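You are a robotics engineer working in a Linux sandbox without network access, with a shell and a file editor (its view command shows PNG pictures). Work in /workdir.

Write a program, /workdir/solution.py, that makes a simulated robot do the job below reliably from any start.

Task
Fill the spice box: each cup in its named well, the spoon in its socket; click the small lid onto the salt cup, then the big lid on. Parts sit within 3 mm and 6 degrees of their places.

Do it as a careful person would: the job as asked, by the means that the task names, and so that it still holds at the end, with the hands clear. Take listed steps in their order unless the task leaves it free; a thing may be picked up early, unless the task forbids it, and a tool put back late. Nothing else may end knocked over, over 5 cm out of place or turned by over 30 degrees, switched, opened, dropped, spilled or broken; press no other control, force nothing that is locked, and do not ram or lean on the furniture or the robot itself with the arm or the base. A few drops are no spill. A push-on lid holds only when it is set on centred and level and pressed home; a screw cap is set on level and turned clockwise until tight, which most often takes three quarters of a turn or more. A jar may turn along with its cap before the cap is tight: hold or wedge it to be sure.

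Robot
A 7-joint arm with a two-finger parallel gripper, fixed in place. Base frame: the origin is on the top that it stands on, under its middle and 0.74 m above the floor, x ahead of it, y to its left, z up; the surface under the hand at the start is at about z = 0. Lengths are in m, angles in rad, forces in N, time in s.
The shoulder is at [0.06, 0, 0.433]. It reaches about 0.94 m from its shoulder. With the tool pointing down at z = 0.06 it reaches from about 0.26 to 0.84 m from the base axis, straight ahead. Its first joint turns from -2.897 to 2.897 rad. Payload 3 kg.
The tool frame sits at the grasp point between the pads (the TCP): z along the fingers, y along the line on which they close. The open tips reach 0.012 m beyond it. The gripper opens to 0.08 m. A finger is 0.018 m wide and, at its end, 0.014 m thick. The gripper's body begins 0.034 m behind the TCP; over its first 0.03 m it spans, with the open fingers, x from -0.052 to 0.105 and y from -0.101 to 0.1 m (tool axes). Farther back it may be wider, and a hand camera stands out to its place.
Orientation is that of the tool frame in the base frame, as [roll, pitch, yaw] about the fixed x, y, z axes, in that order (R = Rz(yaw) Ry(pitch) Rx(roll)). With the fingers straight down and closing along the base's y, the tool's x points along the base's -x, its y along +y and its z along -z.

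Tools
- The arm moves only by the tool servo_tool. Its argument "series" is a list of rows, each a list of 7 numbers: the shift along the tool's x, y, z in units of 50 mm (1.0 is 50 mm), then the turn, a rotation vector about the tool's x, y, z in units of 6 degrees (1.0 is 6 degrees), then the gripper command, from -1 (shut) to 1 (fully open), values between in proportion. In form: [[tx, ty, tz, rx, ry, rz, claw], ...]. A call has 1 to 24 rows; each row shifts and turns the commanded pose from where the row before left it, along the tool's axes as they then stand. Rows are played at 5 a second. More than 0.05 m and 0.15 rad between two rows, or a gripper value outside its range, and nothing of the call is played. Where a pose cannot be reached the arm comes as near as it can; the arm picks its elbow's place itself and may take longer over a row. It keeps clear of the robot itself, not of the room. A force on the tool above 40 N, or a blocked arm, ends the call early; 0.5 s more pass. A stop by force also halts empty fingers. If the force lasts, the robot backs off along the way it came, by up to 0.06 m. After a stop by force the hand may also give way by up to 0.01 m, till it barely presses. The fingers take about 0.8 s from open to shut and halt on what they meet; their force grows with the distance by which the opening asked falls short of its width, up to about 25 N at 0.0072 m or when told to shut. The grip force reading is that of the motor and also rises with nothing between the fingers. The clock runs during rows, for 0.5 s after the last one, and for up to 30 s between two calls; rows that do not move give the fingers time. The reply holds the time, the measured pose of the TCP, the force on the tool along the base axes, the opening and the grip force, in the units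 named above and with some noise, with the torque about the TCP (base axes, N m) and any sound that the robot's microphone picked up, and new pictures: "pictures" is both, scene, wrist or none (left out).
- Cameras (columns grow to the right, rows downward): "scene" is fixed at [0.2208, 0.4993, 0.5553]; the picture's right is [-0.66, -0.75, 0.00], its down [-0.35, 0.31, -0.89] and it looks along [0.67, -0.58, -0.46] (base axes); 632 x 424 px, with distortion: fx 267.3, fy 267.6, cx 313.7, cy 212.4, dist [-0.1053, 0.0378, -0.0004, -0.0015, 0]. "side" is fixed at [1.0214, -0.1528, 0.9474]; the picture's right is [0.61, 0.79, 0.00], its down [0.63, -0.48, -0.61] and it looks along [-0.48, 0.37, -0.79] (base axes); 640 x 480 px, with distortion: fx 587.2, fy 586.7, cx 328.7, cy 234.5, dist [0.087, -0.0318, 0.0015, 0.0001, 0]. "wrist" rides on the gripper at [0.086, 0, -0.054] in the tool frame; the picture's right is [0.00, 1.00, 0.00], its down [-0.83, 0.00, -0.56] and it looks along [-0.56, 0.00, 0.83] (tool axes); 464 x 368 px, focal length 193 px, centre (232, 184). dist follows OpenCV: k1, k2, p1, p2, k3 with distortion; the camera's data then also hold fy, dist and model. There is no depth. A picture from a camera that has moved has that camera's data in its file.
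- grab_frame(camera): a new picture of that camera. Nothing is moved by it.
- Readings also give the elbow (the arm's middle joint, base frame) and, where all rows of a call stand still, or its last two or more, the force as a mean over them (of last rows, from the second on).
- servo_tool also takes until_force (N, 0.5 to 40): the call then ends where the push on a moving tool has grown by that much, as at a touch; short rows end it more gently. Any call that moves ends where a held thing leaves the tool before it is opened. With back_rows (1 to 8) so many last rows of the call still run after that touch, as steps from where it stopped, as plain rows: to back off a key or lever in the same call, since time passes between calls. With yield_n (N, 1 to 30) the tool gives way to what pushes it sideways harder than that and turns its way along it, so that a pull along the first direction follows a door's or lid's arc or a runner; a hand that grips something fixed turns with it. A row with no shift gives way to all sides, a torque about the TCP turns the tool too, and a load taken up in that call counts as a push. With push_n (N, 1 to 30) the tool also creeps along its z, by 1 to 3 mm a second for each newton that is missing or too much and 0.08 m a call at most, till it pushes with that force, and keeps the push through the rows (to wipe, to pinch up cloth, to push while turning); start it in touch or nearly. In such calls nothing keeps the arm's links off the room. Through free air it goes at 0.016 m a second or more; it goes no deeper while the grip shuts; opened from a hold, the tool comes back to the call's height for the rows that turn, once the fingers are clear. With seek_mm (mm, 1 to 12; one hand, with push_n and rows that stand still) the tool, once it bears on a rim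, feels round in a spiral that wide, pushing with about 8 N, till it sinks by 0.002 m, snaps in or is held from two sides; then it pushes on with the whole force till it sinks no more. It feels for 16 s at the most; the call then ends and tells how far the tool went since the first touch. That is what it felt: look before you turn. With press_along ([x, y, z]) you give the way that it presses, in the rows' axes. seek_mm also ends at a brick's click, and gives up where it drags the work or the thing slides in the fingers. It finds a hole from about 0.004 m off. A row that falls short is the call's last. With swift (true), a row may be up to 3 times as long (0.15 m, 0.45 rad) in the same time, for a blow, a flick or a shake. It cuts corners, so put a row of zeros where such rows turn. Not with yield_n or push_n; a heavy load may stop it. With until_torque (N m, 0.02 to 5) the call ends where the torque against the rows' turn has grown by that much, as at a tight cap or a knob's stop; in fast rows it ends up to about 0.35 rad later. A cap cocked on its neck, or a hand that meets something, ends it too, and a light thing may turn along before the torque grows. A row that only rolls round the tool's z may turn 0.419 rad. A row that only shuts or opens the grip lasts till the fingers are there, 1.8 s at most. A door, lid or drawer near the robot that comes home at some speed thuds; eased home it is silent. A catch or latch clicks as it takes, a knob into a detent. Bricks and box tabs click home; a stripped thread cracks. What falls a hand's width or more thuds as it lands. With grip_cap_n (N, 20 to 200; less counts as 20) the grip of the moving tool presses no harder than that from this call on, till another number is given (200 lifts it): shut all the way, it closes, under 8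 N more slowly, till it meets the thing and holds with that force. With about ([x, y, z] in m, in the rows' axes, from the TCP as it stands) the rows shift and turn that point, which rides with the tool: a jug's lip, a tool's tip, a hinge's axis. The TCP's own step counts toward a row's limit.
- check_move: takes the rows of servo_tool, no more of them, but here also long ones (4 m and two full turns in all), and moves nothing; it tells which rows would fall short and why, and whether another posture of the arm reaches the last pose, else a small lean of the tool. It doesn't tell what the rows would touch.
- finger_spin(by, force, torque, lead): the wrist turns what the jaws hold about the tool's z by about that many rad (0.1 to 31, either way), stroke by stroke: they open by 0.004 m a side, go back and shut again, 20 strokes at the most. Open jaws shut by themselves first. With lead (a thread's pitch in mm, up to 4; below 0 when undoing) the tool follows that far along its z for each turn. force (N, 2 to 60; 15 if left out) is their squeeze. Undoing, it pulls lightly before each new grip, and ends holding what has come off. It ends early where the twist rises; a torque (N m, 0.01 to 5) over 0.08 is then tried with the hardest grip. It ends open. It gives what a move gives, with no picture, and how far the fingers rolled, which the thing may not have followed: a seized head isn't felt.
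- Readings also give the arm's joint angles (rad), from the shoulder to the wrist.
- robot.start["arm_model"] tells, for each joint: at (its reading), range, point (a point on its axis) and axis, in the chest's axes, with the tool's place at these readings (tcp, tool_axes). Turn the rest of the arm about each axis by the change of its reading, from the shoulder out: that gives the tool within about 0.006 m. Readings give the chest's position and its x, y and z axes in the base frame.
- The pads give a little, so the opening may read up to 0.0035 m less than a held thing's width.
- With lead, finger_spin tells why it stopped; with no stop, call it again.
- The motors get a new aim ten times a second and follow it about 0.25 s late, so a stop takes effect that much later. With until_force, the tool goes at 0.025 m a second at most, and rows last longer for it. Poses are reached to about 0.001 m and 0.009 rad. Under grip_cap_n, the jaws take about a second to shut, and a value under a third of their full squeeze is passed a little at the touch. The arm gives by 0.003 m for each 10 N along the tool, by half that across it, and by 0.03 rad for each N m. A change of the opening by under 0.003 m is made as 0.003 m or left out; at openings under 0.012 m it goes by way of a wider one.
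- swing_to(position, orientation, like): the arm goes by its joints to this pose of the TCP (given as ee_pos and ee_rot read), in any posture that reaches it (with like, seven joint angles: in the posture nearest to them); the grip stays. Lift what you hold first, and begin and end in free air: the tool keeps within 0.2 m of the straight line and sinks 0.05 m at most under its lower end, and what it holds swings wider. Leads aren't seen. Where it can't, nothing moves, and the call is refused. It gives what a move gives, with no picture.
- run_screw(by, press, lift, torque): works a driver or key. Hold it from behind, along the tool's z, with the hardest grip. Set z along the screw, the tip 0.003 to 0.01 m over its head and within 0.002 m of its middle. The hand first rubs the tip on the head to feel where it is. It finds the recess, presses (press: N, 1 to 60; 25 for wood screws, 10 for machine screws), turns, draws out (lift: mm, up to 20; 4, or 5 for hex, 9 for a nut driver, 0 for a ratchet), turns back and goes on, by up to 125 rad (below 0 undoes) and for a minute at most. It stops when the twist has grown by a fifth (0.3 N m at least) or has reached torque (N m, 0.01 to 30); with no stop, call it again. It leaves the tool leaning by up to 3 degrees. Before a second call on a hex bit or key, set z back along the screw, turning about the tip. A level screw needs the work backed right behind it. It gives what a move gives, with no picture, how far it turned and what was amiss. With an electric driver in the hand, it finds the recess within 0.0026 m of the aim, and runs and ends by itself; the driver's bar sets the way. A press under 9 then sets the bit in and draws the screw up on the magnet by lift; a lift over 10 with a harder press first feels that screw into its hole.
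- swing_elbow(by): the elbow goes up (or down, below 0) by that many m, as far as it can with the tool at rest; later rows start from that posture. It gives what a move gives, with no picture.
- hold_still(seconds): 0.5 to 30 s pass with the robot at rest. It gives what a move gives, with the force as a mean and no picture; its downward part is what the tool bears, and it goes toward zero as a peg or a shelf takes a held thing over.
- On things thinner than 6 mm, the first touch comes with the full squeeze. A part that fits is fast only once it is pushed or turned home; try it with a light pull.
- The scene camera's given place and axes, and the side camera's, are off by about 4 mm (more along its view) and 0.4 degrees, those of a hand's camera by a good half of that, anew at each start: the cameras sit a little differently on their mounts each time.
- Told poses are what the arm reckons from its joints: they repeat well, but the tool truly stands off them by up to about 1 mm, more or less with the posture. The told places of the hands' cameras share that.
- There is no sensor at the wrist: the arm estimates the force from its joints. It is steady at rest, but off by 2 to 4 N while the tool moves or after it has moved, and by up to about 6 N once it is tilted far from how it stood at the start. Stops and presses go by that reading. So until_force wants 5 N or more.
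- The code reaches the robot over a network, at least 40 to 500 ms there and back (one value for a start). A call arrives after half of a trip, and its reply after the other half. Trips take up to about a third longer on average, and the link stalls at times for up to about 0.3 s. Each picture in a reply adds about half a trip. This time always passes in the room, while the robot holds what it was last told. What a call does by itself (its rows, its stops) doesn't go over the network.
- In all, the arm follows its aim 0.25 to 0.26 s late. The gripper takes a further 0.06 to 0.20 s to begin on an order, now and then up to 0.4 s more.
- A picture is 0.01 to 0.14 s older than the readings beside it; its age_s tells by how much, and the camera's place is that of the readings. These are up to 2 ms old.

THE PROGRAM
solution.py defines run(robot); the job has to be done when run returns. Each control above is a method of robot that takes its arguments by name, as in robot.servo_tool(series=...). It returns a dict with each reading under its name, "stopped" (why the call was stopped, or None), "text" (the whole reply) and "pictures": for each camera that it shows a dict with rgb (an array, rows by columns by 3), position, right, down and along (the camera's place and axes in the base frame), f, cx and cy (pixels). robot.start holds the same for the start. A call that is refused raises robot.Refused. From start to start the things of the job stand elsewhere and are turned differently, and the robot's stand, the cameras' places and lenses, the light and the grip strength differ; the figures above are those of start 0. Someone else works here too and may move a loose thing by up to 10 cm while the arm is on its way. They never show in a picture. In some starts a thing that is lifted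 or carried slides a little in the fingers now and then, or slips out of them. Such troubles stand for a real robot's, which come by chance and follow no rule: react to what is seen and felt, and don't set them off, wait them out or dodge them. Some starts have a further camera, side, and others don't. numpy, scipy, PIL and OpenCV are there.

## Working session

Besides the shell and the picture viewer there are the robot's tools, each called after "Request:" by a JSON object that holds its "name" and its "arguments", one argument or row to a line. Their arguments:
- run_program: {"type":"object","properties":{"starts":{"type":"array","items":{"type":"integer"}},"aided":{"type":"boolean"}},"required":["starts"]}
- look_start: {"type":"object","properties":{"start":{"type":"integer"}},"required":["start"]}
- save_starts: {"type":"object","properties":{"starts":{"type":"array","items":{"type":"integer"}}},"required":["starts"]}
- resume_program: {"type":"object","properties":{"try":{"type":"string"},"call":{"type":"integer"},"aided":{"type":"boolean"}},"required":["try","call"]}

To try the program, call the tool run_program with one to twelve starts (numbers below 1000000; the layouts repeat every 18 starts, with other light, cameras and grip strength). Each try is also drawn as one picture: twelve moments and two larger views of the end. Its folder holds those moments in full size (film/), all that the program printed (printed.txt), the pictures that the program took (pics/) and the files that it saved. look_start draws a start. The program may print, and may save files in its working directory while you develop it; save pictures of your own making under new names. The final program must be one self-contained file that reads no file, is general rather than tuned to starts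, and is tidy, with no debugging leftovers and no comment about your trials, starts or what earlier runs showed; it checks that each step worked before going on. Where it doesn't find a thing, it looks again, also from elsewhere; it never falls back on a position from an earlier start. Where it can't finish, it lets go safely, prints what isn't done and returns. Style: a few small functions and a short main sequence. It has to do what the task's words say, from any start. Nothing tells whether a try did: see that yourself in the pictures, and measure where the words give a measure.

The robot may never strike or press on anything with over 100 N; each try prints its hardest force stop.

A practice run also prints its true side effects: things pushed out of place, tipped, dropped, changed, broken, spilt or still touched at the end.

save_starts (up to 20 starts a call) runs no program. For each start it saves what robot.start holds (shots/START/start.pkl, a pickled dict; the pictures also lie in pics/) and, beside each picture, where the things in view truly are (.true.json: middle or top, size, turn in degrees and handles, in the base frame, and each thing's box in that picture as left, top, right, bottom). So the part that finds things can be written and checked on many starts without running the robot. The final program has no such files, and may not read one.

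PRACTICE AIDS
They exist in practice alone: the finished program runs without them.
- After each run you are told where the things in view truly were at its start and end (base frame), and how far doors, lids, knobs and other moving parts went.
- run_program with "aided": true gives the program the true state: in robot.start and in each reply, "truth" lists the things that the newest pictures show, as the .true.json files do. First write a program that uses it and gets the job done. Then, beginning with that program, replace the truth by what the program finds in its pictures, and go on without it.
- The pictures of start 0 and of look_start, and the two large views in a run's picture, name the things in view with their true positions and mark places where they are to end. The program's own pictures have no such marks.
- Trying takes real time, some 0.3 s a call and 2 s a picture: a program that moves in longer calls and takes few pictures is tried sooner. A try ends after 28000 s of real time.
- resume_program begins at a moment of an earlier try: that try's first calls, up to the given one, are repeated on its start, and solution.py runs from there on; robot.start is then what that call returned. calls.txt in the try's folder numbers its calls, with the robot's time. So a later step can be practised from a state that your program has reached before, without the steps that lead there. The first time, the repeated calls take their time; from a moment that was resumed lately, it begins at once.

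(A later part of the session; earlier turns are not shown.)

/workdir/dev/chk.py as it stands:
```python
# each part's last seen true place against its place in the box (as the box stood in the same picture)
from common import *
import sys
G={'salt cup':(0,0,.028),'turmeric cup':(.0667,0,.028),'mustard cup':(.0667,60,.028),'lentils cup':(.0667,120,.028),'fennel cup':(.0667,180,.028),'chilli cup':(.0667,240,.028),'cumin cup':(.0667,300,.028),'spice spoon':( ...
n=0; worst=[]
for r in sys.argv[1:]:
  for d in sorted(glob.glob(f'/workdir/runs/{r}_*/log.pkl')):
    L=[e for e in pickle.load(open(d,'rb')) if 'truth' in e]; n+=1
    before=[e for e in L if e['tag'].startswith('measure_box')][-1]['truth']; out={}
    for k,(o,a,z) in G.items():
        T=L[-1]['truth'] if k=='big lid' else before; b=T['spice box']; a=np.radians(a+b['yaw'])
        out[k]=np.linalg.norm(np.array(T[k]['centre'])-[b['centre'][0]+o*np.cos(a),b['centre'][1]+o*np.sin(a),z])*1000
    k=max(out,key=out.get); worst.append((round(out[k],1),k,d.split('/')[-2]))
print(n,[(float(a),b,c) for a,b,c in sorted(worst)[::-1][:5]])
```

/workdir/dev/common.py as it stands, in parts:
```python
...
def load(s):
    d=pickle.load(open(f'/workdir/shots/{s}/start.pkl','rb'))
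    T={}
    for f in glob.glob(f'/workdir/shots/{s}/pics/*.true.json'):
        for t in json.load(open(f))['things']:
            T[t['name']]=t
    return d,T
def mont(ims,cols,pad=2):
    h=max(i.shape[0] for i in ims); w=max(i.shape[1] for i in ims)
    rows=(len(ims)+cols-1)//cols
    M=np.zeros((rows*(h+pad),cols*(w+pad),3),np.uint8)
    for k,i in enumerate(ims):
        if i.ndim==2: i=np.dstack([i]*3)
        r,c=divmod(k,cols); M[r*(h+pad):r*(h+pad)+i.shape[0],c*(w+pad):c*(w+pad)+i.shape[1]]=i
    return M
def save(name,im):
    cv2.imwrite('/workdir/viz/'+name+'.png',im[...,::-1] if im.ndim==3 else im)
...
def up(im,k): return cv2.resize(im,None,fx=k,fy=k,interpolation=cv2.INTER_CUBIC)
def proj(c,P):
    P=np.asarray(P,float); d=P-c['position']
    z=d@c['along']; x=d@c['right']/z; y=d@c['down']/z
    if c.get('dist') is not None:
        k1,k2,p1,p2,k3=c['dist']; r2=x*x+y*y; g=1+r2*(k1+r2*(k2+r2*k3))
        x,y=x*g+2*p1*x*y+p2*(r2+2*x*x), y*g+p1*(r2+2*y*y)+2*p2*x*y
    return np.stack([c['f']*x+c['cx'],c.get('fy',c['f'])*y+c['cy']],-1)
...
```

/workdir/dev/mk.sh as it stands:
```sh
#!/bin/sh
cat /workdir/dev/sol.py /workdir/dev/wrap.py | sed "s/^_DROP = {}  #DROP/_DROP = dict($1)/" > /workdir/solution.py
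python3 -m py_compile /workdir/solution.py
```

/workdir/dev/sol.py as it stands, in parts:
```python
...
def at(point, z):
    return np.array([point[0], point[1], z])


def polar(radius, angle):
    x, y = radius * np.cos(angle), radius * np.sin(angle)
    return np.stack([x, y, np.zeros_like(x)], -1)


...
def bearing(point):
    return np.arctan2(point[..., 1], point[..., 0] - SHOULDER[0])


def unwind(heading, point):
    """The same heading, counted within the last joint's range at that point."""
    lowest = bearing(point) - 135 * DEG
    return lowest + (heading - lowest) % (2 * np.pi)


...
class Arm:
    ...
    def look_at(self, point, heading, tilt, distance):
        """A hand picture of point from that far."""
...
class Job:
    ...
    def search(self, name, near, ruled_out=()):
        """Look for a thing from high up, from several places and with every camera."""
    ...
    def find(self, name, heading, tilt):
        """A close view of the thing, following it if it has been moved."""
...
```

View /workdir/viz/tips.png

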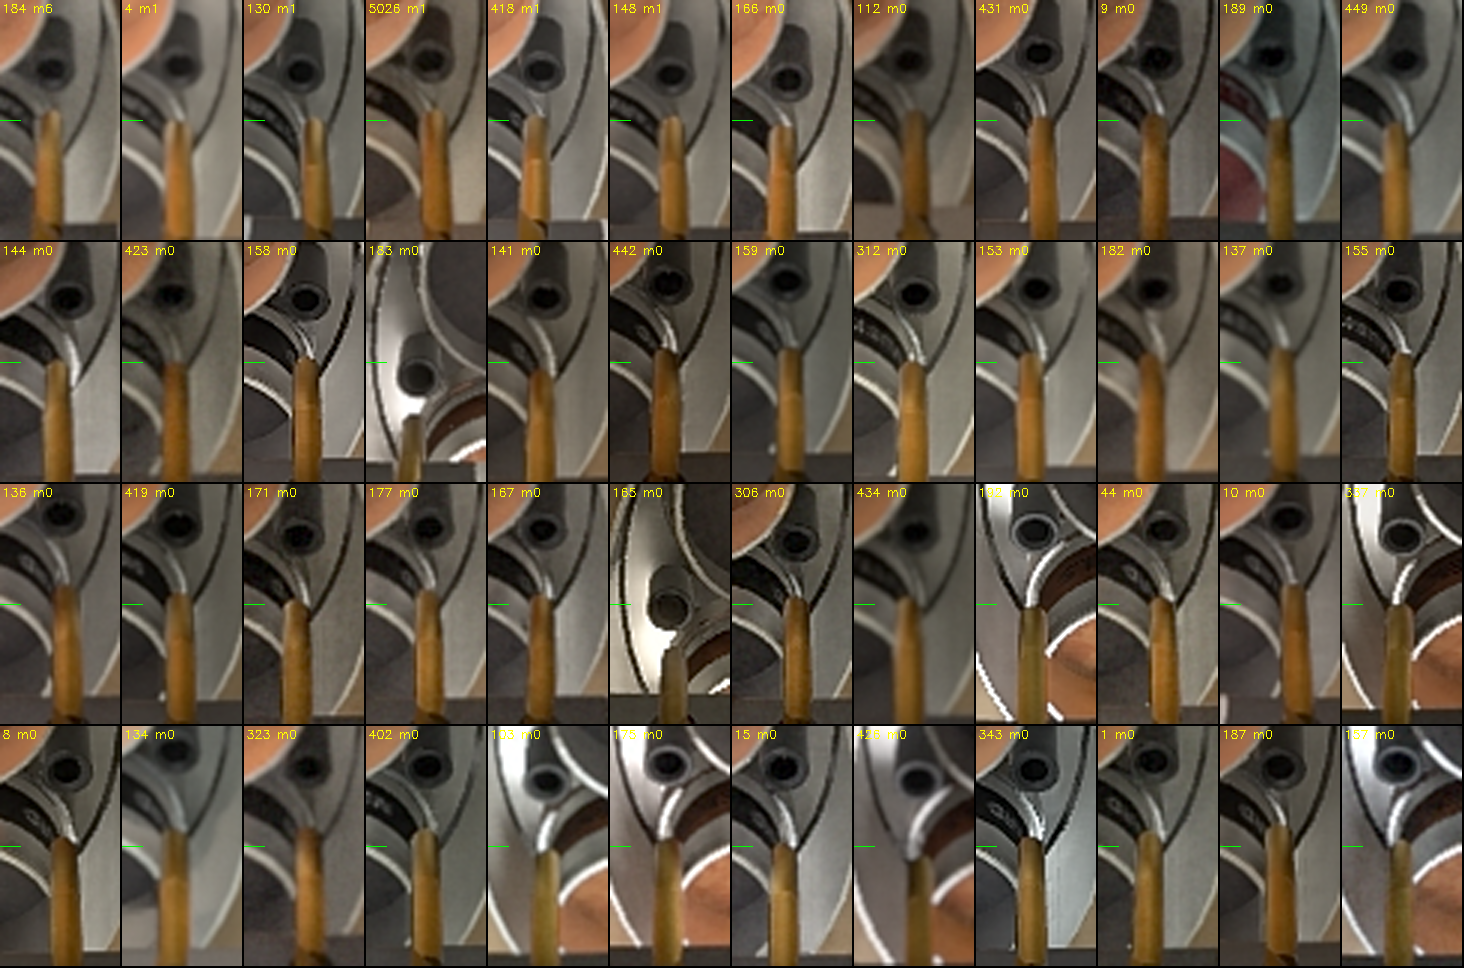

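```bash
cd /workdir/dev; cat > t72.py <<'E'
import glob,re,collections
C=collections.Counter(); n=0; idx=collections.Counter()
for d in sorted(glob.glob('/workdir/runs/*/dbg.txt')):
    t=open(d).read()
    if 'FORCED' in t or 'SURVEY' not in t: continue
    n+=1
    names=set(re.findall(r'STRAY (small lid|big lid|\w+)',t))|set(re.findall(r'RESCUED (small lid|big lid|\w+)',t))
    C.update(names)
    if names:
        k=min(i for i in (t.find('STRAY'),t.find('RESCUED')) if i>=0)
        idx[t[:k].count('in_place ok')]+=1
print(n,C,sorted(idx.items()))
E
python3 t72.py; grep -n "def measure_part" -A 10 sol.py
```

```text
155 Counter({'cumin': 9, 'turmeric': 9, 'big lid': 8, 'lentils': 6, 'fennel': 5, 'salt': 4, 'mustard': 3, 'chilli': 3, 'small lid': 2, 'spoon': 1}) [(0, 10), (1, 5), (2, 8), (3, 1), (4, 3), (5, 3), (6, 3), (9, 6)]
923:    def measure_part(self, name):
924-        """Update the part's place from a close view with the hand turned as it will grasp."""
925-        kind = KINDS[name]
926-        if kind is SPOON:
927-            self.find(name, unwind(self.arm.pose[3], self.where[name]), 0.0)
928-            ahead = self.arm.pose[3]
929-            view = self.arm.look_at(at(self.where[name], 0.048) + polar(0.035, ahead), ahead, 0.0, 0.12)
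930-            self.where[name], self.spoon_yaw = spoon_bowl(view, self.where[name])
931-            return
932-        try:
933-            grasp = self.route(name)[0]
```

```bash
cd /workdir; for f in $(grep -l -E "RESCUED spoon|(STRAY|RESCUED) small lid" runs/*/dbg.txt); do grep -q FORCED $f || { echo $f; grep -E -m3 -B7 -A2 "RESCUED spoon|STRAY small lid" $f | cut -c1-130 | head -14; }; done
```

```text
runs/012_start13/dbg.txt
 363.1   seat ok [0.3368 0.2184 0.067 ] h-35 t+0 r0.353
 365.6   box ok [0.3312 0.3035] 3.76 err [-1.8 -1.5] sup 0.78
 365.6   in_place FAILED sup 0.78 [0.338, 0.22, 0.034] 0
 368.7   box ok [0.3321 0.3038] 3.76 err [-0.9 -1.2] sup 0.94
 368.7   fullbox
 371.8   box ok [0.3314 0.3035] 3.73 err [-1.6 -1.5] sup 0.80
 371.8   in_place FAILED sup 0.80 [0.338, 0.22, 0.034] 0
 371.8   RESCUED spoon False
runs/033_start125/dbg.txt
 356.6   box ok [ 0.2569 -0.5173] 19.99 err [-0.1  1.7] sup 0.81
 356.6   in_place ok sup 0.81 [0.313, -0.453, 0.034] 0
 360.8 PART small lid [ 0.0454 -0.4196  0.014 ] err [-0.6  1.4] sup 0.96
 369.1   STOP stopped in row 7: the held thing left the tool; the commanded pose is now the measured one [0.0456, -0.4178, 0.0889]
 369.1   resync [ 0.0456 -0.4178  0.0889] h+17 t+0 r0.418 [-1.4  0.5 -0.1  2.6  0.5  0.1 -0.7]
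 390.5   stray 0.45 small lid [ 0.0481 -0.4214  0.0146] err [0. 1. 1.] lean 3 true 0
 419.4   stray 0.46 small lid [ 0.0477 -0.4214  0.0132] err [-0.  1. -1.] lean 4 true 0
 419.4   STRAY small lid [ 0.0474 -0.4213  0.0135] err [-1.  1. -1.] lean 4 true 0
 419.4   RESCUED small lid False
 431.0 PART small lid [ 0.0475 -0.4213  0.0135] err [-0.5  0.7] sup 0.96
runs/035_start140/dbg.txt
 347.2   pick ok [ 0.3515 -0.3187  0.028 ] h+20 t+0 r0.432 off [ -0.6   0.  -14.8] q [-0.6  0.5 -0.1  2.5  0.4  0.1 -0.7]
 349.9   STOP stopped in row 11: the held thing left the tool; the commanded pose is now the measured on [0.5594, -0.2563, 0.1155]
 349.9   resync [ 0.5594 -0.2563  0.1155] h+19 t-0 r0.561 [-0.3  0.6 -0.2  2.1  0.2  0.4 -0.5]
 354.9   box ok [ 0.558  -0.2581] 57.34 err [ 0.  -0.1] sup 0.89
 354.9   fullbox
 374.0   stray 0.41 small lid [ 0.5347 -0.2703  0.06  ] err [-0. -0. -0.] lean 0 true 0
 402.8   stray 0.40 small lid [ 0.5346 -0.2703  0.0593] err [-0. -0. -1.] lean 1 true 0
 402.8   STRAY small lid [ 0.5347 -0.2704  0.0598] err [-0. -0. -0.] lean 1 true 0
 402.8   ASIDE [ 0.5347 -0.2704  0.0748] h+20 t+0 r0.546 -> [ 0.3515 -0.3187  0.033 ] h+18 t+0 r0.432
 419.3   pick ok [ 0.5347 -0.2704  0.0748] h+20 t+0 r0.546 off [ -0.3   0.  -14.7] q [-0.2  0.6 -0.2  2.2  0.4  0.4 -0.6]
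 427.3   SETDOWN [ 0.3515 -0.3187  0.033 ] h+18 t+0 r0.432
 427.3   RESCUED small lid False
 446.2   stray 0.44 small lid [ 0.3514 -0.3215  0.014 ] err [ 0. -1.  0.] lean 1 true 0
 474.7   stray 0.45 small lid [ 0.3511 -0.3214  0.0141] err [ 0. -0.  0.] lean 0 true 0
```

```bash
cd /workdir/dev; cat > t73.py <<'E'
import glob,re,collections
import numpy as np
byL=collections.defaultdict(lambda:collections.Counter()); byT=collections.defaultdict(list); byP=collections.defaultdict(list)
for d in sorted(glob.glob('/workdir/runs/*/dbg.txt')):
    r=int(d.split('/')[-2][:3]); t=open(d).read()
    if r<28 or 'FORCED' in t or 'FAKED' in t or 'SURVEY' not in t: continue
    lay=int(d.split('start')[-1].split('/')[0])%18; c=byL[lay]; c['runs']+=1
    for key,pat in dict(miss='poke miss',seatF='seat FAILED',pickF='pick FAILED',inF='in_place FAILED',boxF='box FAILED',stuck='STUCK',search='SEARCH',aside='ASIDE',straight='STRAIGHT').items():
        c[key]+=t.count(pat)
    for seg in t.split('PART ')[1:]:
        m=re.search(r'seat (ok|FAILED) .* t([+-]\d+)',seg)
        if m and not seg.startswith(('spoon','small','big')):
            byT[int(m.group(2))].append(seg.count('poke miss')); byP[lay,seg.split()[0]].append(seg.count('poke miss'))
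for l in sorted(byL): print(l,dict(+byL[l]))
for k in sorted(byT): v=np.array(byT[k]); print('tilt',k,len(v),'first miss %.2f'%np.mean(v>0),'all miss %.2f'%np.mean(v>5))
print([(k,v) for k,v in byP.items() if np.mean(np.array(v)>0)>0.3])
E
python3 t73.py
```

```text
0 {'runs': 5, 'miss': 13, 'seatF': 1, 'pickF': 2, 'search': 2}
1 {'runs': 6, 'miss': 7, 'pickF': 2, 'search': 1, 'straight': 2}
2 {'runs': 6, 'miss': 18, 'seatF': 1, 'pickF': 3, 'search': 6, 'aside': 12, 'straight': 9}
3 {'runs': 9, 'miss': 55, 'seatF': 5, 'pickF': 6, 'stuck': 10, 'search': 35, 'aside': 2, 'straight': 4}
4 {'runs': 6, 'miss': 36, 'seatF': 3, 'pickF': 3, 'search': 2, 'straight': 1}
5 {'runs': 6, 'miss': 28, 'seatF': 1, 'pickF': 2, 'straight': 2}
6 {'runs': 6, 'miss': 13, 'seatF': 1, 'pickF': 1, 'search': 6, 'aside': 12, 'straight': 10}
7 {'runs': 5, 'miss': 20, 'seatF': 2, 'pickF': 2, 'boxF': 1, 'straight': 3}
8 {'runs': 4, 'miss': 7, 'pickF': 2, 'straight': 2}
9 {'runs': 5, 'miss': 28, 'seatF': 3, 'pickF': 4, 'search': 6, 'aside': 8, 'straight': 3}
10 {'runs': 6, 'miss': 15, 'pickF': 3, 'search': 1, 'aside': 2, 'straight': 4}
11 {'runs': 5, 'miss': 8, 'seatF': 1, 'search': 6, 'aside': 10, 'straight': 6}
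12 {'runs': 6, 'miss': 29, 'seatF': 2, 'pickF': 2, 'inF': 1, 'search': 5, 'straight': 3}
13 {'runs': 5, 'miss': 17, 'seatF': 1, 'pickF': 2, 'inF': 4, 'search': 5, 'aside': 1}
14 {'runs': 7, 'miss': 13, 'seatF': 1, 'pickF': 2, 'aside': 1, 'straight': 1}
15 {'runs': 6, 'miss': 12, 'seatF': 1, 'pickF': 3, 'straight': 4}
16 {'runs': 6, 'miss': 21, 'seatF': 1, 'pickF': 3, 'search': 8, 'aside': 1, 'straight': 3}
17 {'runs': 6, 'miss': 9, 'pickF': 1}
tilt -30 23 first miss 0.26 all miss 0.00
tilt -25 7 first miss 0.43 all miss 0.14
tilt -20 35 first miss 0.29 all miss 0.03
tilt -15 52 first miss 0.12 all miss 0.02
tilt -10 39 first miss 0.21 all miss 0.03
tilt -5 22 first miss 0.14 all miss 0.00
tilt 0 545 first miss 0.14 all miss 0.03
tilt 5 9 first miss 0.11 all miss 0.00
tilt 10 23 first miss 0.22 all miss 0.00
[((10, 'mustard'), [0, 1, 1, 0, 0, 0]), ((12, 'fennel'), [0, 0, 0, 5, 2, 2]), ((13, 'fennel'), [1, 0, 1, 1, 0]), ((13, 'mustard'), [2, 0, 2, 0, 0]), ((15, 'chilli'), [0, 1, 0, 0, 0, 1]), ((16, 'mustard'), [0, 0, 0, 4, 1, 0]), ((17, 'fennel'), [0, 0, 2, 0, 4, 0]), ((0, 'turmeric'), [0, 0, 2, 0, 1]), ((0, 'chilli'), [6, 1, 0, 0, 0, 0]), ((0, 'mustard'), [1, 1, 0, 0, 0]), ((1, 'chilli'), [1, 0, 1, 0, 0, 0]), ((2, 'salt'), [2, 0, 0, 0, 2, 0]), ((3, 'fennel'), [6, 6, 0, 0, 0, 0, 3, 5, 0, 0, 0]), ((4, 'lentils'), [0, 3, 0, 0, 5, 6, 0]), ((4, 'chilli'), [0, 0, 0, 4, 0, 1]), ((5, 'cumin'), [0, 5, 0, 0, 0, 2]), ((5, 'mustard'), [0, 4, 2, 0, 0, 1]), ((7, 'lentils'), [0, 0, 6, 6, 1, 0, 0]), ((9, 'salt'), [0, 0, 6, 6, 6, 0, 0, 5]), ((9, 'chilli'), [1, 0, 1, 0, 0]), ((8, 'fennel'), [4, 0, 1, 0])]
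```

```bash
cd /workdir; for f in runs/0[2-5]*/dbg.txt; do s=${f##*start}; s=${s%/*}; grep -q FORCED $f && continue; n=$(grep -c STUCK $f); m=$(grep -c SEARCH $f); [ $n -gt 0 -o $m -gt 3 ] && echo $f lay $((s%18)) stuck $n search $m "$(cat ${f%dbg.txt}printed.txt | head -c 120)"; done
```

```text
runs/029_start116/dbg.txt lay 8 stuck 1 search 2 Stopped: the box cannot be made out. Not in place: salt, turmeric, mustard, lentils, fennel, chilli, cumin, spoon, small
runs/029_start120/dbg.txt lay 12 stuck 0 search 5 
runs/033_start129/dbg.txt lay 3 stuck 4 search 5 Stopped: the big lid is nowhere to be seen. Not in place: big lid.
runs/033_start244/dbg.txt lay 10 stuck 1 search 3 Stopped: the box is nowhere to be seen. Not in place: salt, turmeric, mustard, lentils, fennel, chilli, cumin, spoon, sm
runs/035_start147/dbg.txt lay 3 stuck 6 search 29 Stopped: the mustard cannot be made out. Not in place: mustard, spoon, small lid, big lid.
```

```bash
cd /workdir/dev; python3 - <<'E'
s=open('sol.py').read()
old='''            self.find(name, unwind(self.arm.pose[3], self.where[name]), 0.0)
            ahead = self.arm.pose[3]
            view = self.arm.look_at(at(self.where[name], 0.048) + polar(0.035, ahead), ahead, 0.0, 0.12)
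'''
new='''            ahead = bearing(self.where[name])  # facing outwards, the camera gets right over a spoon near the base too
            self.find(name, ahead, 0.0)
            view = self.arm.look_at(at(self.where[name], 0.048) + polar(0.035, ahead), ahead, 0.0, 0.12)
'''
assert old in s
open('sol.py','w').write(s.replace(old,new))
E
awk 'length>120' sol.py; sh mk.sh ""; python3 -c "print([s%18 for s in (454,472,490,508,450,451,452,453,455,456,457,458)])"
```

```text
[4, 4, 4, 4, 0, 1, 2, 3, 5, 6, 7, 8]
```

Request:
{"name": "run_program", "arguments": {
  "starts": [454,472,490,508,450,451,452,453,455,456,457,458],
  "aided": true
}}

```text
start 454: the program ran to its end; ended at 336 s after 174 calls; force stops 0; side effects: none; picture: runs/055_start454/film.png
truly, at the start (base frame, m): spice box middle [0.244, 0.29, 0.027], turned 87.0 degrees; salt cup middle [0.359, -0.106, 0.026], turned 87.0 degrees; turmeric cup middle [0.273, 0.069, 0.026], turned 87.0 degrees; mustard cup middle [0.354, -0.191, 0.026], turned 87.0 degrees; lentils cup middle [0.268, -0.015, 0.026], turned 87.0 degrees; fennel cup middle [0.258, -0.185, 0.026], turned 87.0 degrees; chilli cup middle [0.263, -0.1, 0.026], turned 87.0 degrees; cumin cup middle [0.364, -0.021, 0.026], turned 87.0 degrees; spice spoon middle [0.324, 0.117, 0.032], turned 87.0 degrees; small lid middle [0.371, 0.064, 0.015], turned 87.0 degrees; big lid middle [0.301, 0.581, 0.024], turned 64.0 degrees; blue tray middle [0.314, -0.048, 0.014], turned 87.0 degrees
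truly, at the end (base frame, m): spice box middle [0.245, 0.289, 0.027], turned 88.0 degrees; salt cup middle [0.244, 0.289, 0.028], turned 163.0 degrees; turmeric cup middle [0.248, 0.356, 0.028], turned 142.0 degrees; mustard cup middle [0.188, 0.325, 0.028], turned -173.0 degrees; lentils cup middle [0.185, 0.258, 0.028], turned 147.0 degrees; fennel cup middle [0.241, 0.222, 0.028], turned -178.0 degrees; chilli cup middle [0.302, 0.253, 0.028], turned -104.0 degrees; cumin cup middle [0.304, 0.32, 0.028], turned 141.0 degrees; spice spoon middle [0.159, 0.292, 0.034], turned 88.0 degrees; small lid middle [0.244, 0.289, 0.053], turned 132.0 degrees; big lid middle [0.245, 0.289, 0.068], turned 54.0 degrees; blue tray middle [0.314, -0.048, 0.014], turned 87.0 degrees

start 472: the program ran to its end; ended at 402 s after 226 calls; force stops 0; side effects: none; picture: runs/055_start472/film.png
truly, at the start (base frame, m): spice box middle [0.244, 0.29, 0.027], turned 87.0 degrees; salt cup middle [0.359, -0.106, 0.026], turned 87.0 degrees; turmeric cup middle [0.273, 0.069, 0.026], turned 87.0 degrees; mustard cup middle [0.354, -0.191, 0.026], turned 87.0 degrees; lentils cup middle [0.268, -0.015, 0.026], turned 87.0 degrees; fennel cup middle [0.258, -0.185, 0.026], turned 87.0 degrees; chilli cup middle [0.263, -0.1, 0.026], turned 87.0 degrees; cumin cup middle [0.364, -0.021, 0.026], turned 87.0 degrees; spice spoon middle [0.324, 0.117, 0.032], turned 87.0 degrees; small lid middle [0.371, 0.064, 0.015], turned 87.0 degrees; big lid middle [0.301, 0.581, 0.024], turned 64.0 degrees; blue tray middle [0.314, -0.048, 0.014], turned 87.0 degrees
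truly, at the end (base frame, m): spice box middle [0.244, 0.289, 0.027], turned 87.0 degrees; salt cup middle [0.243, 0.289, 0.028], turned 161.0 degrees; turmeric cup middle [0.247, 0.356, 0.028], turned 142.0 degrees; mustard cup middle [0.188, 0.326, 0.028], turned -168.0 degrees; lentils cup middle [0.184, 0.26, 0.028], turned 151.0 degrees; fennel cup middle [0.24, 0.223, 0.028], turned -178.0 degrees; chilli cup middle [0.301, 0.253, 0.028], turned -104.0 degrees; cumin cup middle [0.304, 0.319, 0.028], turned 142.0 degrees; spice spoon middle [0.159, 0.294, 0.034], turned 87.0 degrees; small lid middle [0.243, 0.289, 0.053], turned 127.0 degrees; big lid middle [0.244, 0.289, 0.068], turned 54.0 degrees; blue tray middle [0.314, -0.048, 0.014], turned 87.0 degrees

start 490: the program ran to its end; ended at 367 s after 172 calls; force stops 0; side effects: none; picture: runs/055_start490/film.png
truly, at the start (base frame, m): spice box middle [0.244, 0.29, 0.027], turned 87.0 degrees; salt cup middle [0.359, -0.106, 0.026], turned 87.0 degrees; turmeric cup middle [0.273, 0.069, 0.026], turned 87.0 degrees; mustard cup middle [0.354, -0.191, 0.026], turned 87.0 degrees; lentils cup middle [0.268, -0.015, 0.026], turned 87.0 degrees; fennel cup middle [0.258, -0.185, 0.026], turned 87.0 degrees; chilli cup middle [0.263, -0.1, 0.026], turned 87.0 degrees; cumin cup middle [0.364, -0.021, 0.026], turned 87.0 degrees; spice spoon middle [0.324, 0.117, 0.032], turned 87.0 degrees; small lid middle [0.371, 0.064, 0.015], turned 87.0 degrees; big lid middle [0.301, 0.581, 0.024], turned 64.0 degrees; blue tray middle [0.314, -0.048, 0.014], turned 87.0 degrees
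truly, at the end (base frame, m): spice box middle [0.243, 0.291, 0.027], turned 87.0 degrees; salt cup middle [0.243, 0.292, 0.028], turned 157.0 degrees; turmeric cup middle [0.247, 0.358, 0.028], turned 146.0 degrees; mustard cup middle [0.187, 0.327, 0.028], turned -167.0 degrees; lentils cup middle [0.183, 0.261, 0.028], turned 151.0 degrees; fennel cup middle [0.239, 0.223, 0.028], turned 174.0 degrees; chilli cup middle [0.3, 0.255, 0.028], turned -104.0 degrees; cumin cup middle [0.302, 0.321, 0.028], turned 141.0 degrees; spice spoon middle [0.157, 0.295, 0.034], turned 87.0 degrees; small lid middle [0.243, 0.292, 0.053], turned 132.0 degrees; big lid middle [0.243, 0.291, 0.068], turned 54.0 degrees; blue tray middle [0.313, -0.048, 0.014], turned 87.0 degrees

start 508: the program ran to its end; ended at 440 s after 201 calls; force stops 0; side effects: none; picture: runs/055_start508/film.png
truly, at the start (base frame, m): spice box middle [0.244, 0.29, 0.027], turned 87.0 degrees; salt cup middle [0.359, -0.106, 0.026], turned 87.0 degrees; turmeric cup middle [0.273, 0.069, 0.026], turned 87.0 degrees; mustard cup middle [0.354, -0.191, 0.026], turned 87.0 degrees; lentils cup middle [0.268, -0.015, 0.026], turned 87.0 degrees; fennel cup middle [0.258, -0.185, 0.026], turned 87.0 degrees; chilli cup middle [0.263, -0.1, 0.026], turned 87.0 degrees; cumin cup middle [0.364, -0.021, 0.026], turned 87.0 degrees; spice spoon middle [0.324, 0.117, 0.032], turned 87.0 degrees; small lid middle [0.371, 0.064, 0.015], turned 87.0 degrees; big lid middle [0.301, 0.581, 0.024], turned 64.0 degrees; blue tray middle [0.314, -0.048, 0.014], turned 87.0 degrees
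truly, at the end (base frame, m): spice box middle [0.33, 0.265, 0.027], turned 87.0 degrees; salt cup middle [0.329, 0.266, 0.028], turned 152.0 degrees; turmeric cup middle [0.333, 0.332, 0.028], turned 142.0 degrees; mustard cup middle [0.273, 0.301, 0.028], turned 177.0 degrees; lentils cup middle [0.27, 0.234, 0.028], turned 131.0 degrees; fennel cup middle [0.326, 0.198, 0.028], turned 166.0 degrees; chilli cup middle [0.385, 0.229, 0.028], turned -104.0 degrees; cumin cup middle [0.389, 0.296, 0.028], turned 131.0 degrees; spice spoon middle [0.244, 0.27, 0.034], turned 87.0 degrees; small lid middle [0.329, 0.266, 0.053], turned 121.0 degrees; big lid middle [0.33, 0.265, 0.068], turned 39.0 degrees; blue tray middle [0.314, -0.048, 0.014], turned 87.0 degrees

start 450: the program ran to its end; ended at 385 s after 186 calls; force stops 0; side effects: none; picture: runs/055_start450/film.png
truly, at the start (base frame, m): spice box middle [0.553, 0.28, 0.027], turned 46.0 degrees; salt cup middle [0.37, -0.073, 0.026], turned 45.0 degrees; turmeric cup middle [0.422, 0.115, 0.026], turned 45.0 degrees; mustard cup middle [0.31, -0.133, 0.026], turned 45.0 degrees; lentils cup middle [0.362, 0.055, 0.026], turned 45.0 degrees; fennel cup middle [0.242, -0.065, 0.026], turned 45.0 degrees; chilli cup middle [0.302, -0.005, 0.026], turned 45.0 degrees; cumin cup middle [0.43, -0.013, 0.026], turned 45.0 degrees; spice spoon middle [0.491, 0.117, 0.032], turned 45.0 degrees; small lid middle [0.491, 0.046, 0.015], turned 45.0 degrees; big lid middle [0.813, 0.408, 0.024], turned 33.0 degrees; blue tray middle [0.375, 0.0, 0.014], turned 45.0 degrees
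truly, at the end (base frame, m): spice box middle [0.553, 0.279, 0.027], turned 46.0 degrees; salt cup middle [0.552, 0.279, 0.028], turned 91.0 degrees; turmeric cup middle [0.599, 0.328, 0.028], turned 60.0 degrees; mustard cup middle [0.535, 0.343, 0.028], turned 110.0 degrees; lentils cup middle [0.488, 0.296, 0.028], turned 70.0 degrees; fennel cup middle [0.505, 0.231, 0.028], turned 110.0 degrees; chilli cup middle [0.571, 0.214, 0.028], turned 110.0 degrees; cumin cup middle [0.618, 0.263, 0.028], turned 70.0 degrees; spice spoon middle [0.492, 0.339, 0.034], turned 46.0 degrees; small lid middle [0.552, 0.279, 0.053], turned 70.0 degrees; big lid middle [0.553, 0.279, 0.068], turned 48.0 degrees; blue tray middle [0.376, -0.001, 0.014], turned 45.0 degrees

start 451: the program ran to its end; ended at 394 s after 182 calls; force stops 0; side effects: none; picture: runs/055_start451/film.png
truly, at the start (base frame, m): spice box middle [0.28, 0.496, 0.027], turned 80.0 degrees; salt cup middle [0.363, 0.11, 0.026], turned 90.0 degrees; turmeric cup middle [0.267, 0.28, 0.026], turned 90.0 degrees; mustard cup middle [0.363, 0.025, 0.026], turned 90.0 degrees; lentils cup middle [0.267, 0.195, 0.026], turned 90.0 degrees; fennel cup middle [0.267, 0.025, 0.026], turned 90.0 degrees; chilli cup middle [0.267, 0.11, 0.026], turned 90.0 degrees; cumin cup middle [0.363, 0.195, 0.026], turned 90.0 degrees; spice spoon middle [0.315, 0.33, 0.032], turned 90.0 degrees; small lid middle [0.365, 0.28, 0.015], turned 90.0 degrees; big lid middle [0.276, 0.784, 0.024], turned 92.0 degrees
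truly, at the end (base frame, m): spice box middle [0.28, 0.495, 0.027], turned 80.0 degrees; salt cup middle [0.281, 0.495, 0.028], turned 134.0 degrees; turmeric cup middle [0.292, 0.56, 0.028], turned 104.0 degrees; mustard cup middle [0.23, 0.538, 0.028], turned 159.0 degrees; lentils cup middle [0.217, 0.472, 0.028], turned 50.0 degrees; fennel cup middle [0.269, 0.428, 0.028], turned 158.0 degrees; chilli cup middle [0.332, 0.452, 0.028], turned 155.0 degrees; cumin cup middle [0.343, 0.518, 0.028], turned 119.0 degrees; spice spoon middle [0.196, 0.509, 0.034], turned 80.0 degrees; small lid middle [0.281, 0.495, 0.053], turned 114.0 degrees; big lid middle [0.28, 0.495, 0.068], turned -63.0 degrees; blue tray middle [0.316, 0.165, 0.014], turned 90.0 degrees

start 452: the program ran to its end; ended at 393 s after 188 calls; force stops 0; side effects: none; picture: runs/055_start452/film.png
truly, at the start (base frame, m): spice box middle [0.531, 0.302, 0.027], turned 56.0 degrees; salt cup middle [0.334, -0.037, 0.026], turned 45.0 degrees; turmeric cup middle [0.387, 0.151, 0.026], turned 45.0 degrees; mustard cup middle [0.274, -0.098, 0.026], turned 45.0 degrees; lentils cup middle [0.327, 0.091, 0.026], turned 45.0 degrees; fennel cup middle [0.206, -0.03, 0.026], turned 45.0 degrees; chilli cup middle [0.267, 0.03, 0.026], turned 45.0 degrees; cumin cup middle [0.395, 0.023, 0.026], turned 45.0 degrees; spice spoon middle [0.456, 0.152, 0.032], turned 45.0 degrees; small lid middle [0.456, 0.081, 0.015], turned 45.0 degrees; big lid middle [0.744, 0.467, 0.024], turned 52.0 degrees; blue tray middle [0.339, 0.035, 0.014], turned 45.0 degrees
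truly, at the end (base frame, m): spice box middle [0.53, 0.302, 0.027], turned 56.0 degrees; salt cup middle [0.53, 0.303, 0.028], turned 86.0 degrees; turmeric cup middle [0.568, 0.357, 0.028], turned 57.0 degrees; mustard cup middle [0.501, 0.362, 0.028], turned 55.0 degrees; lentils cup middle [0.463, 0.306, 0.028], turned 67.0 degrees; fennel cup middle [0.492, 0.246, 0.028], turned -70.0 degrees; chilli cup middle [0.56, 0.241, 0.028], turned 140.0 degrees; cumin cup middle [0.597, 0.297, 0.028], turned 70.0 degrees; spice spoon middle [0.459, 0.35, 0.034], turned 56.0 degrees; small lid middle [0.53, 0.303, 0.053], turned 64.0 degrees; big lid middle [0.53, 0.302, 0.068], turned -108.0 degrees; blue tray middle [0.34, 0.035, 0.014], turned 45.0 degrees

start 453: the program ran to its end; ended at 324 s after 169 calls; force stops 0; side effects: none; picture: runs/055_start453/film.png
truly, at the start (base frame, m): spice box middle [0.35, 0.04, 0.027], turned 140.0 degrees; salt cup middle [0.705, -0.188, 0.026], turned 131.0 degrees; turmeric cup middle [0.521, -0.124, 0.026], turned 131.0 degrees; mustard cup middle [0.761, -0.252, 0.026], turned 131.0 degrees; lentils cup middle [0.577, -0.188, 0.026], turned 131.0 degrees; fennel cup middle [0.689, -0.316, 0.026], turned 131.0 degrees; chilli cup middle [0.633, -0.252, 0.026], turned 131.0 degrees; cumin cup middle [0.649, -0.125, 0.026], turned 131.0 degrees; spice spoon middle [0.524, -0.055, 0.032], turned 131.0 degrees; small lid middle [0.594, -0.059, 0.015], turned 131.0 degrees; big lid middle [0.165, 0.271, 0.024], turned 123.0 degrees
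truly, at the end (base frame, m): spice box middle [0.349, 0.04, 0.027], turned 140.0 degrees; salt cup middle [0.349, 0.04, 0.028], turned 155.0 degrees; turmeric cup middle [0.297, 0.084, 0.028], turned 166.0 degrees; mustard cup middle [0.286, 0.017, 0.028], turned 82.0 degrees; lentils cup middle [0.338, -0.026, 0.028], turned 146.0 degrees; fennel cup middle [0.4, -0.003, 0.028], turned 156.0 degrees; chilli cup middle [0.412, 0.063, 0.028], turned 167.0 degrees; cumin cup middle [0.361, 0.107, 0.028], turned 162.0 degrees; spice spoon middle [0.295, -0.026, 0.034], turned 140.0 degrees; small lid middle [0.349, 0.04, 0.053], turned 146.0 degrees; big lid middle [0.349, 0.04, 0.068], turned -16.0 degrees; blue tray middle [0.632, -0.179, 0.014], turned 131.0 degrees

start 455: the program ran to its end; ended at 408 s after 203 calls; force stops 0; side effects: none; picture: runs/055_start455/film.png
truly, at the start (base frame, m): spice box middle [0.254, 0.505, 0.027], turned 95.0 degrees; salt cup middle [0.363, 0.11, 0.026], turned 90.0 degrees; turmeric cup middle [0.267, 0.28, 0.026], turned 90.0 degrees; mustard cup middle [0.363, 0.025, 0.026], turned 90.0 degrees; lentils cup middle [0.267, 0.195, 0.026], turned 90.0 degrees; fennel cup middle [0.267, 0.025, 0.026], turned 90.0 degrees; chilli cup middle [0.267, 0.11, 0.026], turned 90.0 degrees; cumin cup middle [0.363, 0.195, 0.026], turned 90.0 degrees; spice spoon middle [0.315, 0.33, 0.032], turned 90.0 degrees; small lid middle [0.365, 0.28, 0.015], turned 90.0 degrees; big lid middle [0.285, 0.781, 0.024], turned 93.0 degrees; blue tray middle [0.315, 0.165, 0.014], turned 90.0 degrees
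truly, at the end (base frame, m): spice box middle [0.255, 0.504, 0.027], turned 95.0 degrees; salt cup middle [0.255, 0.504, 0.028], turned 140.0 degrees; turmeric cup middle [0.249, 0.571, 0.028], turned 110.0 degrees; mustard cup middle [0.195, 0.532, 0.028], turned 160.0 degrees; lentils cup middle [0.201, 0.465, 0.028], turned 110.0 degrees; fennel cup middle [0.262, 0.437, 0.028], turned 175.0 degrees; chilli cup middle [0.316, 0.475, 0.028], turned 171.0 degrees; cumin cup middle [0.31, 0.543, 0.028], turned 126.0 degrees; spice spoon middle [0.169, 0.497, 0.034], turned 95.0 degrees; small lid middle [0.255, 0.504, 0.053], turned 115.0 degrees; big lid middle [0.255, 0.504, 0.068], turned 103.0 degrees; blue tray middle [0.316, 0.165, 0.014], turned 90.0 degrees

start 456: the program ran to its end; ended at 417 s after 219 calls; force stops 0; side effects: none; picture: runs/055_start456/film.png
truly, at the start (base frame, m): spice box middle [0.548, 0.282, 0.027], turned 50.0 degrees; salt cup middle [0.334, -0.037, 0.026], turned 45.0 degrees; turmeric cup middle [0.387, 0.151, 0.026], turned 45.0 degrees; mustard cup middle [0.274, -0.098, 0.026], turned 45.0 degrees; lentils cup middle [0.327, 0.091, 0.026], turned 45.0 degrees; fennel cup middle [0.206, -0.03, 0.026], turned 45.0 degrees; chilli cup middle [0.267, 0.03, 0.026], turned 45.0 degrees; cumin cup middle [0.395, 0.023, 0.026], turned 45.0 degrees; spice spoon middle [0.456, 0.152, 0.032], turned 45.0 degrees; small lid middle [0.456, 0.081, 0.015], turned 45.0 degrees; big lid middle [0.782, 0.448, 0.024], turned 36.0 degrees; blue tray middle [0.339, 0.035, 0.014], turned 45.0 degrees
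truly, at the end (base frame, m): spice box middle [0.548, 0.283, 0.027], turned 50.0 degrees; salt cup middle [0.548, 0.283, 0.028], turned 86.0 degrees; turmeric cup middle [0.59, 0.334, 0.028], turned 50.0 degrees; mustard cup middle [0.525, 0.345, 0.028], turned 50.0 degrees; lentils cup middle [0.482, 0.294, 0.028], turned 60.0 degrees; fennel cup middle [0.505, 0.231, 0.028], turned -80.0 degrees; chilli cup middle [0.571, 0.22, 0.028], turned 135.0 degrees; cumin cup middle [0.614, 0.272, 0.028], turned 70.0 degrees; spice spoon middle [0.482, 0.338, 0.034], turned 50.0 degrees; small lid middle [0.548, 0.283, 0.053], turned 65.0 degrees; big lid middle [0.548, 0.283, 0.068], turned -129.0 degrees; blue tray middle [0.339, 0.035, 0.014], turned 45.0 degrees

start 457: the program ran to its end; ended at 348 s after 170 calls; force stops 0; side effects: none; picture: runs/055_start457/film.png
truly, at the start (base frame, m): spice box middle [0.505, -0.258, 0.027], turned -1.0 degrees; salt cup middle [0.093, -0.358, 0.026], turned -2.0 degrees; turmeric cup middle [0.267, -0.269, 0.026], turned -2.0 degrees; mustard cup middle [0.008, -0.355, 0.026], turned -2.0 degrees; lentils cup middle [0.182, -0.266, 0.026], turned -2.0 degrees; fennel cup middle [0.012, -0.259, 0.026], turned -2.0 degrees; chilli cup middle [0.097, -0.262, 0.026], turned -2.0 degrees; cumin cup middle [0.178, -0.362, 0.026], turned -2.0 degrees; spice spoon middle [0.315, -0.319, 0.032], turned -2.0 degrees; small lid middle [0.263, -0.367, 0.015], turned -2.0 degrees; big lid middle [0.77, -0.272, 0.024], turned -9.0 degrees; blue tray middle [0.15, -0.312, 0.014], turned -2.0 degrees
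truly, at the end (base frame, m): spice box middle [0.504, -0.257, 0.027], turned -2.0 degrees; salt cup middle [0.504, -0.257, 0.028], turned 55.0 degrees; turmeric cup middle [0.572, -0.259, 0.028], turned 22.0 degrees; mustard cup middle [0.54, -0.201, 0.028], turned 72.0 degrees; lentils cup middle [0.472, -0.198, 0.028], turned 37.0 degrees; fennel cup middle [0.437, -0.255, 0.028], turned 62.0 degrees; chilli cup middle [0.468, -0.315, 0.028], turned 42.0 degrees; cumin cup middle [0.536, -0.316, 0.028], turned 37.0 degrees; spice spoon middle [0.506, -0.172, 0.034], turned -1.0 degrees; small lid middle [0.504, -0.257, 0.053], turned 28.0 degrees; big lid middle [0.504, -0.257, 0.068], turned -19.0 degrees; blue tray middle [0.15, -0.313, 0.014], turned -3.0 degrees

start 458: the program ran to its end; ended at 395 s after 192 calls; force stops 0; side effects: none; picture: runs/055_start458/film.png
truly, at the start (base frame, m): spice box middle [0.563, 0.141, 0.027], turned 41.0 degrees; salt cup middle [0.334, -0.179, 0.026], turned 45.0 degrees; turmeric cup middle [0.387, 0.009, 0.026], turned 45.0 degrees; mustard cup middle [0.274, -0.239, 0.026], turned 45.0 degrees; lentils cup middle [0.327, -0.051, 0.026], turned 45.0 degrees; fennel cup middle [0.207, -0.171, 0.026], turned 45.0 degrees; chilli cup middle [0.267, -0.111, 0.026], turned 45.0 degrees; cumin cup middle [0.395, -0.119, 0.026], turned 45.0 degrees; spice spoon middle [0.456, 0.011, 0.032], turned 45.0 degrees; small lid middle [0.456, -0.06, 0.015], turned 45.0 degrees; big lid middle [0.73, 0.324, 0.024], turned 47.0 degrees
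truly, at the end (base frame, m): spice box middle [0.562, 0.141, 0.027], turned 41.0 degrees; salt cup middle [0.561, 0.141, 0.028], turned 95.0 degrees; turmeric cup middle [0.612, 0.185, 0.028], turned 60.0 degrees; mustard cup middle [0.549, 0.206, 0.028], turned 115.0 degrees; lentils cup middle [0.498, 0.162, 0.028], turned 75.0 degrees; fennel cup middle [0.511, 0.096, 0.028], turned 89.0 degrees; chilli cup middle [0.575, 0.075, 0.028], turned 155.0 degrees; cumin cup middle [0.626, 0.119, 0.028], turned 81.0 degrees; spice spoon middle [0.505, 0.205, 0.034], turned 42.0 degrees; small lid middle [0.561, 0.141, 0.053], turned 70.0 degrees; big lid middle [0.562, 0.141, 0.068], turned 37.0 degrees; blue tray middle [0.339, -0.106, 0.014], turned 45.0 degrees
```

```bash
cd /workdir/dev; cp sol.py ../solution.py; cp sol.py sol_v15.py; python3 chk.py 055; for f in ../runs/055_*/dbg.txt; do echo -n "${f##*start} "; sed -n '/PART spoon/,/PART small/p' $f | grep -E "PART spoon|poke" | sed 's/^ *[0-9.]* *//; s/\[ *0\.[0-9 .-]*\]//' | tr '\n' '|'; echo; done
```

```text
12 [(1.8, 'spice spoon', '055_start458'), (1.8, 'lentils cup', '055_start451'), (1.8, 'chilli cup', '055_start457'), (1.7, 'turmeric cup', '055_start454'), (1.7, 'mustard cup', '055_start508')]
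450/dbg.txt PART spoon  err [ 2.  -0.7] yaw -135|poke ok |
451/dbg.txt PART spoon  err [1.2 0.5] yaw 90|poke ok |
452/dbg.txt PART spoon  err [ 0.6 -1.1] yaw -135|poke ok [-0.1 -0.  -0.9]|
453/dbg.txt PART spoon  err [-0.8  2.2] yaw 129|poke ok |
454/dbg.txt PART spoon  err [-0.3  0.1] yaw 83|poke ok |
455/dbg.txt PART spoon  err [ 1.9 -0. ] yaw 88|poke miss |poke ok [-0.7  0.2 -0.2]|
456/dbg.txt PART spoon  err [ 1.  -0.3] yaw 47|poke ok |
457/dbg.txt PART spoon  err [ 0.2 -1.1] yaw 175|poke ok |
458/dbg.txt PART spoon  err [ 1.3 -1. ] yaw -135|poke ok [-0.6  0.3  0. ]|
472/dbg.txt PART spoon  err [0.5 0.4] yaw 84|poke ok [-0.1  0.1  0.4]|
490/dbg.txt PART spoon  err [-0.1 -0.9] yaw 85|poke ok [-0.6 -0.2 -0.7]|
508/dbg.txt PART spoon  err [ 0.2 -0.3] yaw 84|poke ok |
```

```bash
cd /workdir/dev; sed -n '/PART spoon/,/PART small/p' ../runs/055_start455/dbg.txt | cut -c1-140; python3 - <<'E'
from common import *
import sol
ims=[]
for s in (455,451,450,453,454,457):
    L=pickle.load(open(f'/workdir/runs/055_start{s}/log.pkl','rb'))
    P=[e for e in L if e['tag'].startswith('measure_part spoon') and e.get('pictures')][-1]
    H=[e for e in L if e['tag']=='seat spoon' and e.get('pictures')][0]
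    print(s,P['truth']['spice spoon'],H['truth']['spice spoon']['centre'],H['truth']['spice spoon']['tilt'],np.round(H['ee_pos'],4),np.degrees(H['pose'][3:]).round())
    c=P['pictures']['wrist']; u,v=proj({k:np.array(x) if k!='rgb' else x for k,x in c.items()},np.array(P['truth']['spice spoon']['centre'])).round().astype(int)
    ims.append(up(c['rgb'][v-30:v+30,u-30:u+30],4))
    ims.append(up(H['pictures']['wrist']['rgb'][170:250,202:262],3))
save('a',mont(ims,6))
E
```

```text
 310.5 PART spoon [0.3169 0.33   0.028 ] err [ 1.9 -0. ] yaw 88
 318.7   pick ok [0.3169 0.33   0.05  ] h+36 t+0 r0.418 off [  0.4   0.  -21.9] gap 0.0046
 322.6   box ok [0.2557 0.5041] 94.58 err [ 0.7 -0.9] sup 0.77
 326.1     poke miss [ 0.1 -0.2  6. ]
 329.9     poke ok [-0.7  0.2 -0.2]
 332.2   seat ok [0.1705 0.497  0.067 ] h+17 t+0 r0.509
 334.8   box ok [0.2555 0.504 ] 94.66 err [ 0.5 -1. ] sup 0.92
 334.8   in_place ok sup 0.92 [0.169, 0.498, 0.034] 0
 339.2 PART small lid [0.3674 0.2791 0.014 ] err [1.4 0.1] sup 0.96
455 {'name': 'spice spoon', 'centre': [0.315, 0.33, 0.032], 'size': [0.02, 0.006, 0.055], 'yaw': 90.0, 'tilt': 0, 'foot_top_z': [0.004, 0.059]} [0.171, 0.496, 0.086] 0 [0.1713 0.4961 0.1045] [95.  0.]
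451 {'name': 'spice spoon', 'centre': [0.315, 0.33, 0.032], 'size': [0.02, 0.006, 0.055], 'yaw': 90.0, 'tilt': 0, 'foot_top_z': [0.004, 0.059]} [0.197, 0.508, 0.087] 0 [0.1969 0.508  0.1052] [80.  0.]
450 {'name': 'spice spoon', 'centre': [0.491, 0.117, 0.032], 'size': [0.02, 0.006, 0.055], 'yaw': 45.0, 'tilt': 0, 'foot_top_z': [0.004, 0.059]} [0.49, 0.337, 0.086] 1 [0.4894 0.337  0.1044] [46.  0.]
453 {'name': 'spice spoon', 'centre': [0.524, -0.055, 0.032], 'size': [0.02, 0.006, 0.055], 'yaw': 131.0, 'tilt': 0, 'foot_top_z': [0.004, 0.059]} [0.293, -0.027, 0.085] 0 [ 0.2913 -0.0258  0.1058] [-41. -20.]
454 {'name': 'spice spoon', 'centre': [0.324, 0.117, 0.032], 'size': [0.02, 0.006, 0.055], 'yaw': 87.0, 'tilt': 0, 'foot_top_z': [0.004, 0.059]} [0.157, 0.292, 0.085] 0 [0.1562 0.2914 0.1049] [88. -5.]
457 {'name': 'spice spoon', 'centre': [0.315, -0.319, 0.032], 'size': [0.02, 0.006, 0.055], 'yaw': -2.0, 'tilt': 0, 'foot_top_z': [0.004, 0.059]} [0.505, -0.173, 0.085] 1 [ 0.5041 -0.1736  0.1048] [-1.  0.]
```

View /workdir/viz/a.png

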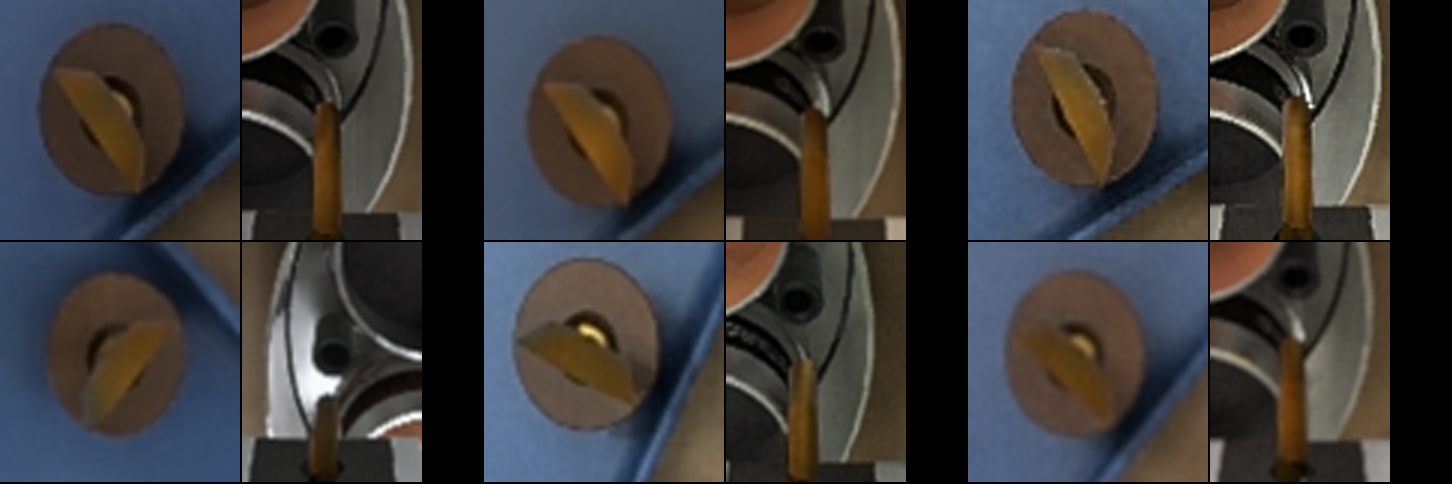

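```bash
cd /workdir/dev; sh mk.sh ""; cat > summ.py <<'E'
import sys,glob,re
for r in sys.argv[1:]:
    for d in sorted(glob.glob(f'/workdir/runs/{r}_*/dbg.txt')):
        t=open(d).read(); s=int(d.split('start')[-1].split('/')[0])
        c={k:t.count(p) for k,p in dict(miss='poke miss',seatF='seat FAILED',pickF='pick FAILED',inF='in_place FAILED',boxF='box FAILED',stuck='STUCK',search='SEARCH',left='left the tool',moved='MOVED').items()}
        st=re.findall(r'STRAY (small lid|big lid|\w+) .*true (\S+)',t)
        print(s,'L%d'%(s%18),{k:v for k,v in c.items() if v},st or '',open(d.replace('dbg.txt','printed.txt')).read().strip()[:100])
E
python3 summ.py 055
```

```text
450 L0 {'moved': 2}  
451 L1 {'miss': 1, 'pickF': 1, 'moved': 2}  
452 L2 {'search': 1}  
453 L3 {'miss': 1}  
454 L4 {}  
455 L5 {'miss': 7, 'seatF': 1, 'moved': 1}  
456 L6 {'miss': 7, 'search': 2, 'moved': 1}  
457 L7 {}  
458 L8 {'left': 1} [('chilli', '0')] 
472 L4 {'miss': 14, 'seatF': 1}  
490 L4 {}  
508 L4 {'miss': 5, 'moved': 2}  
```

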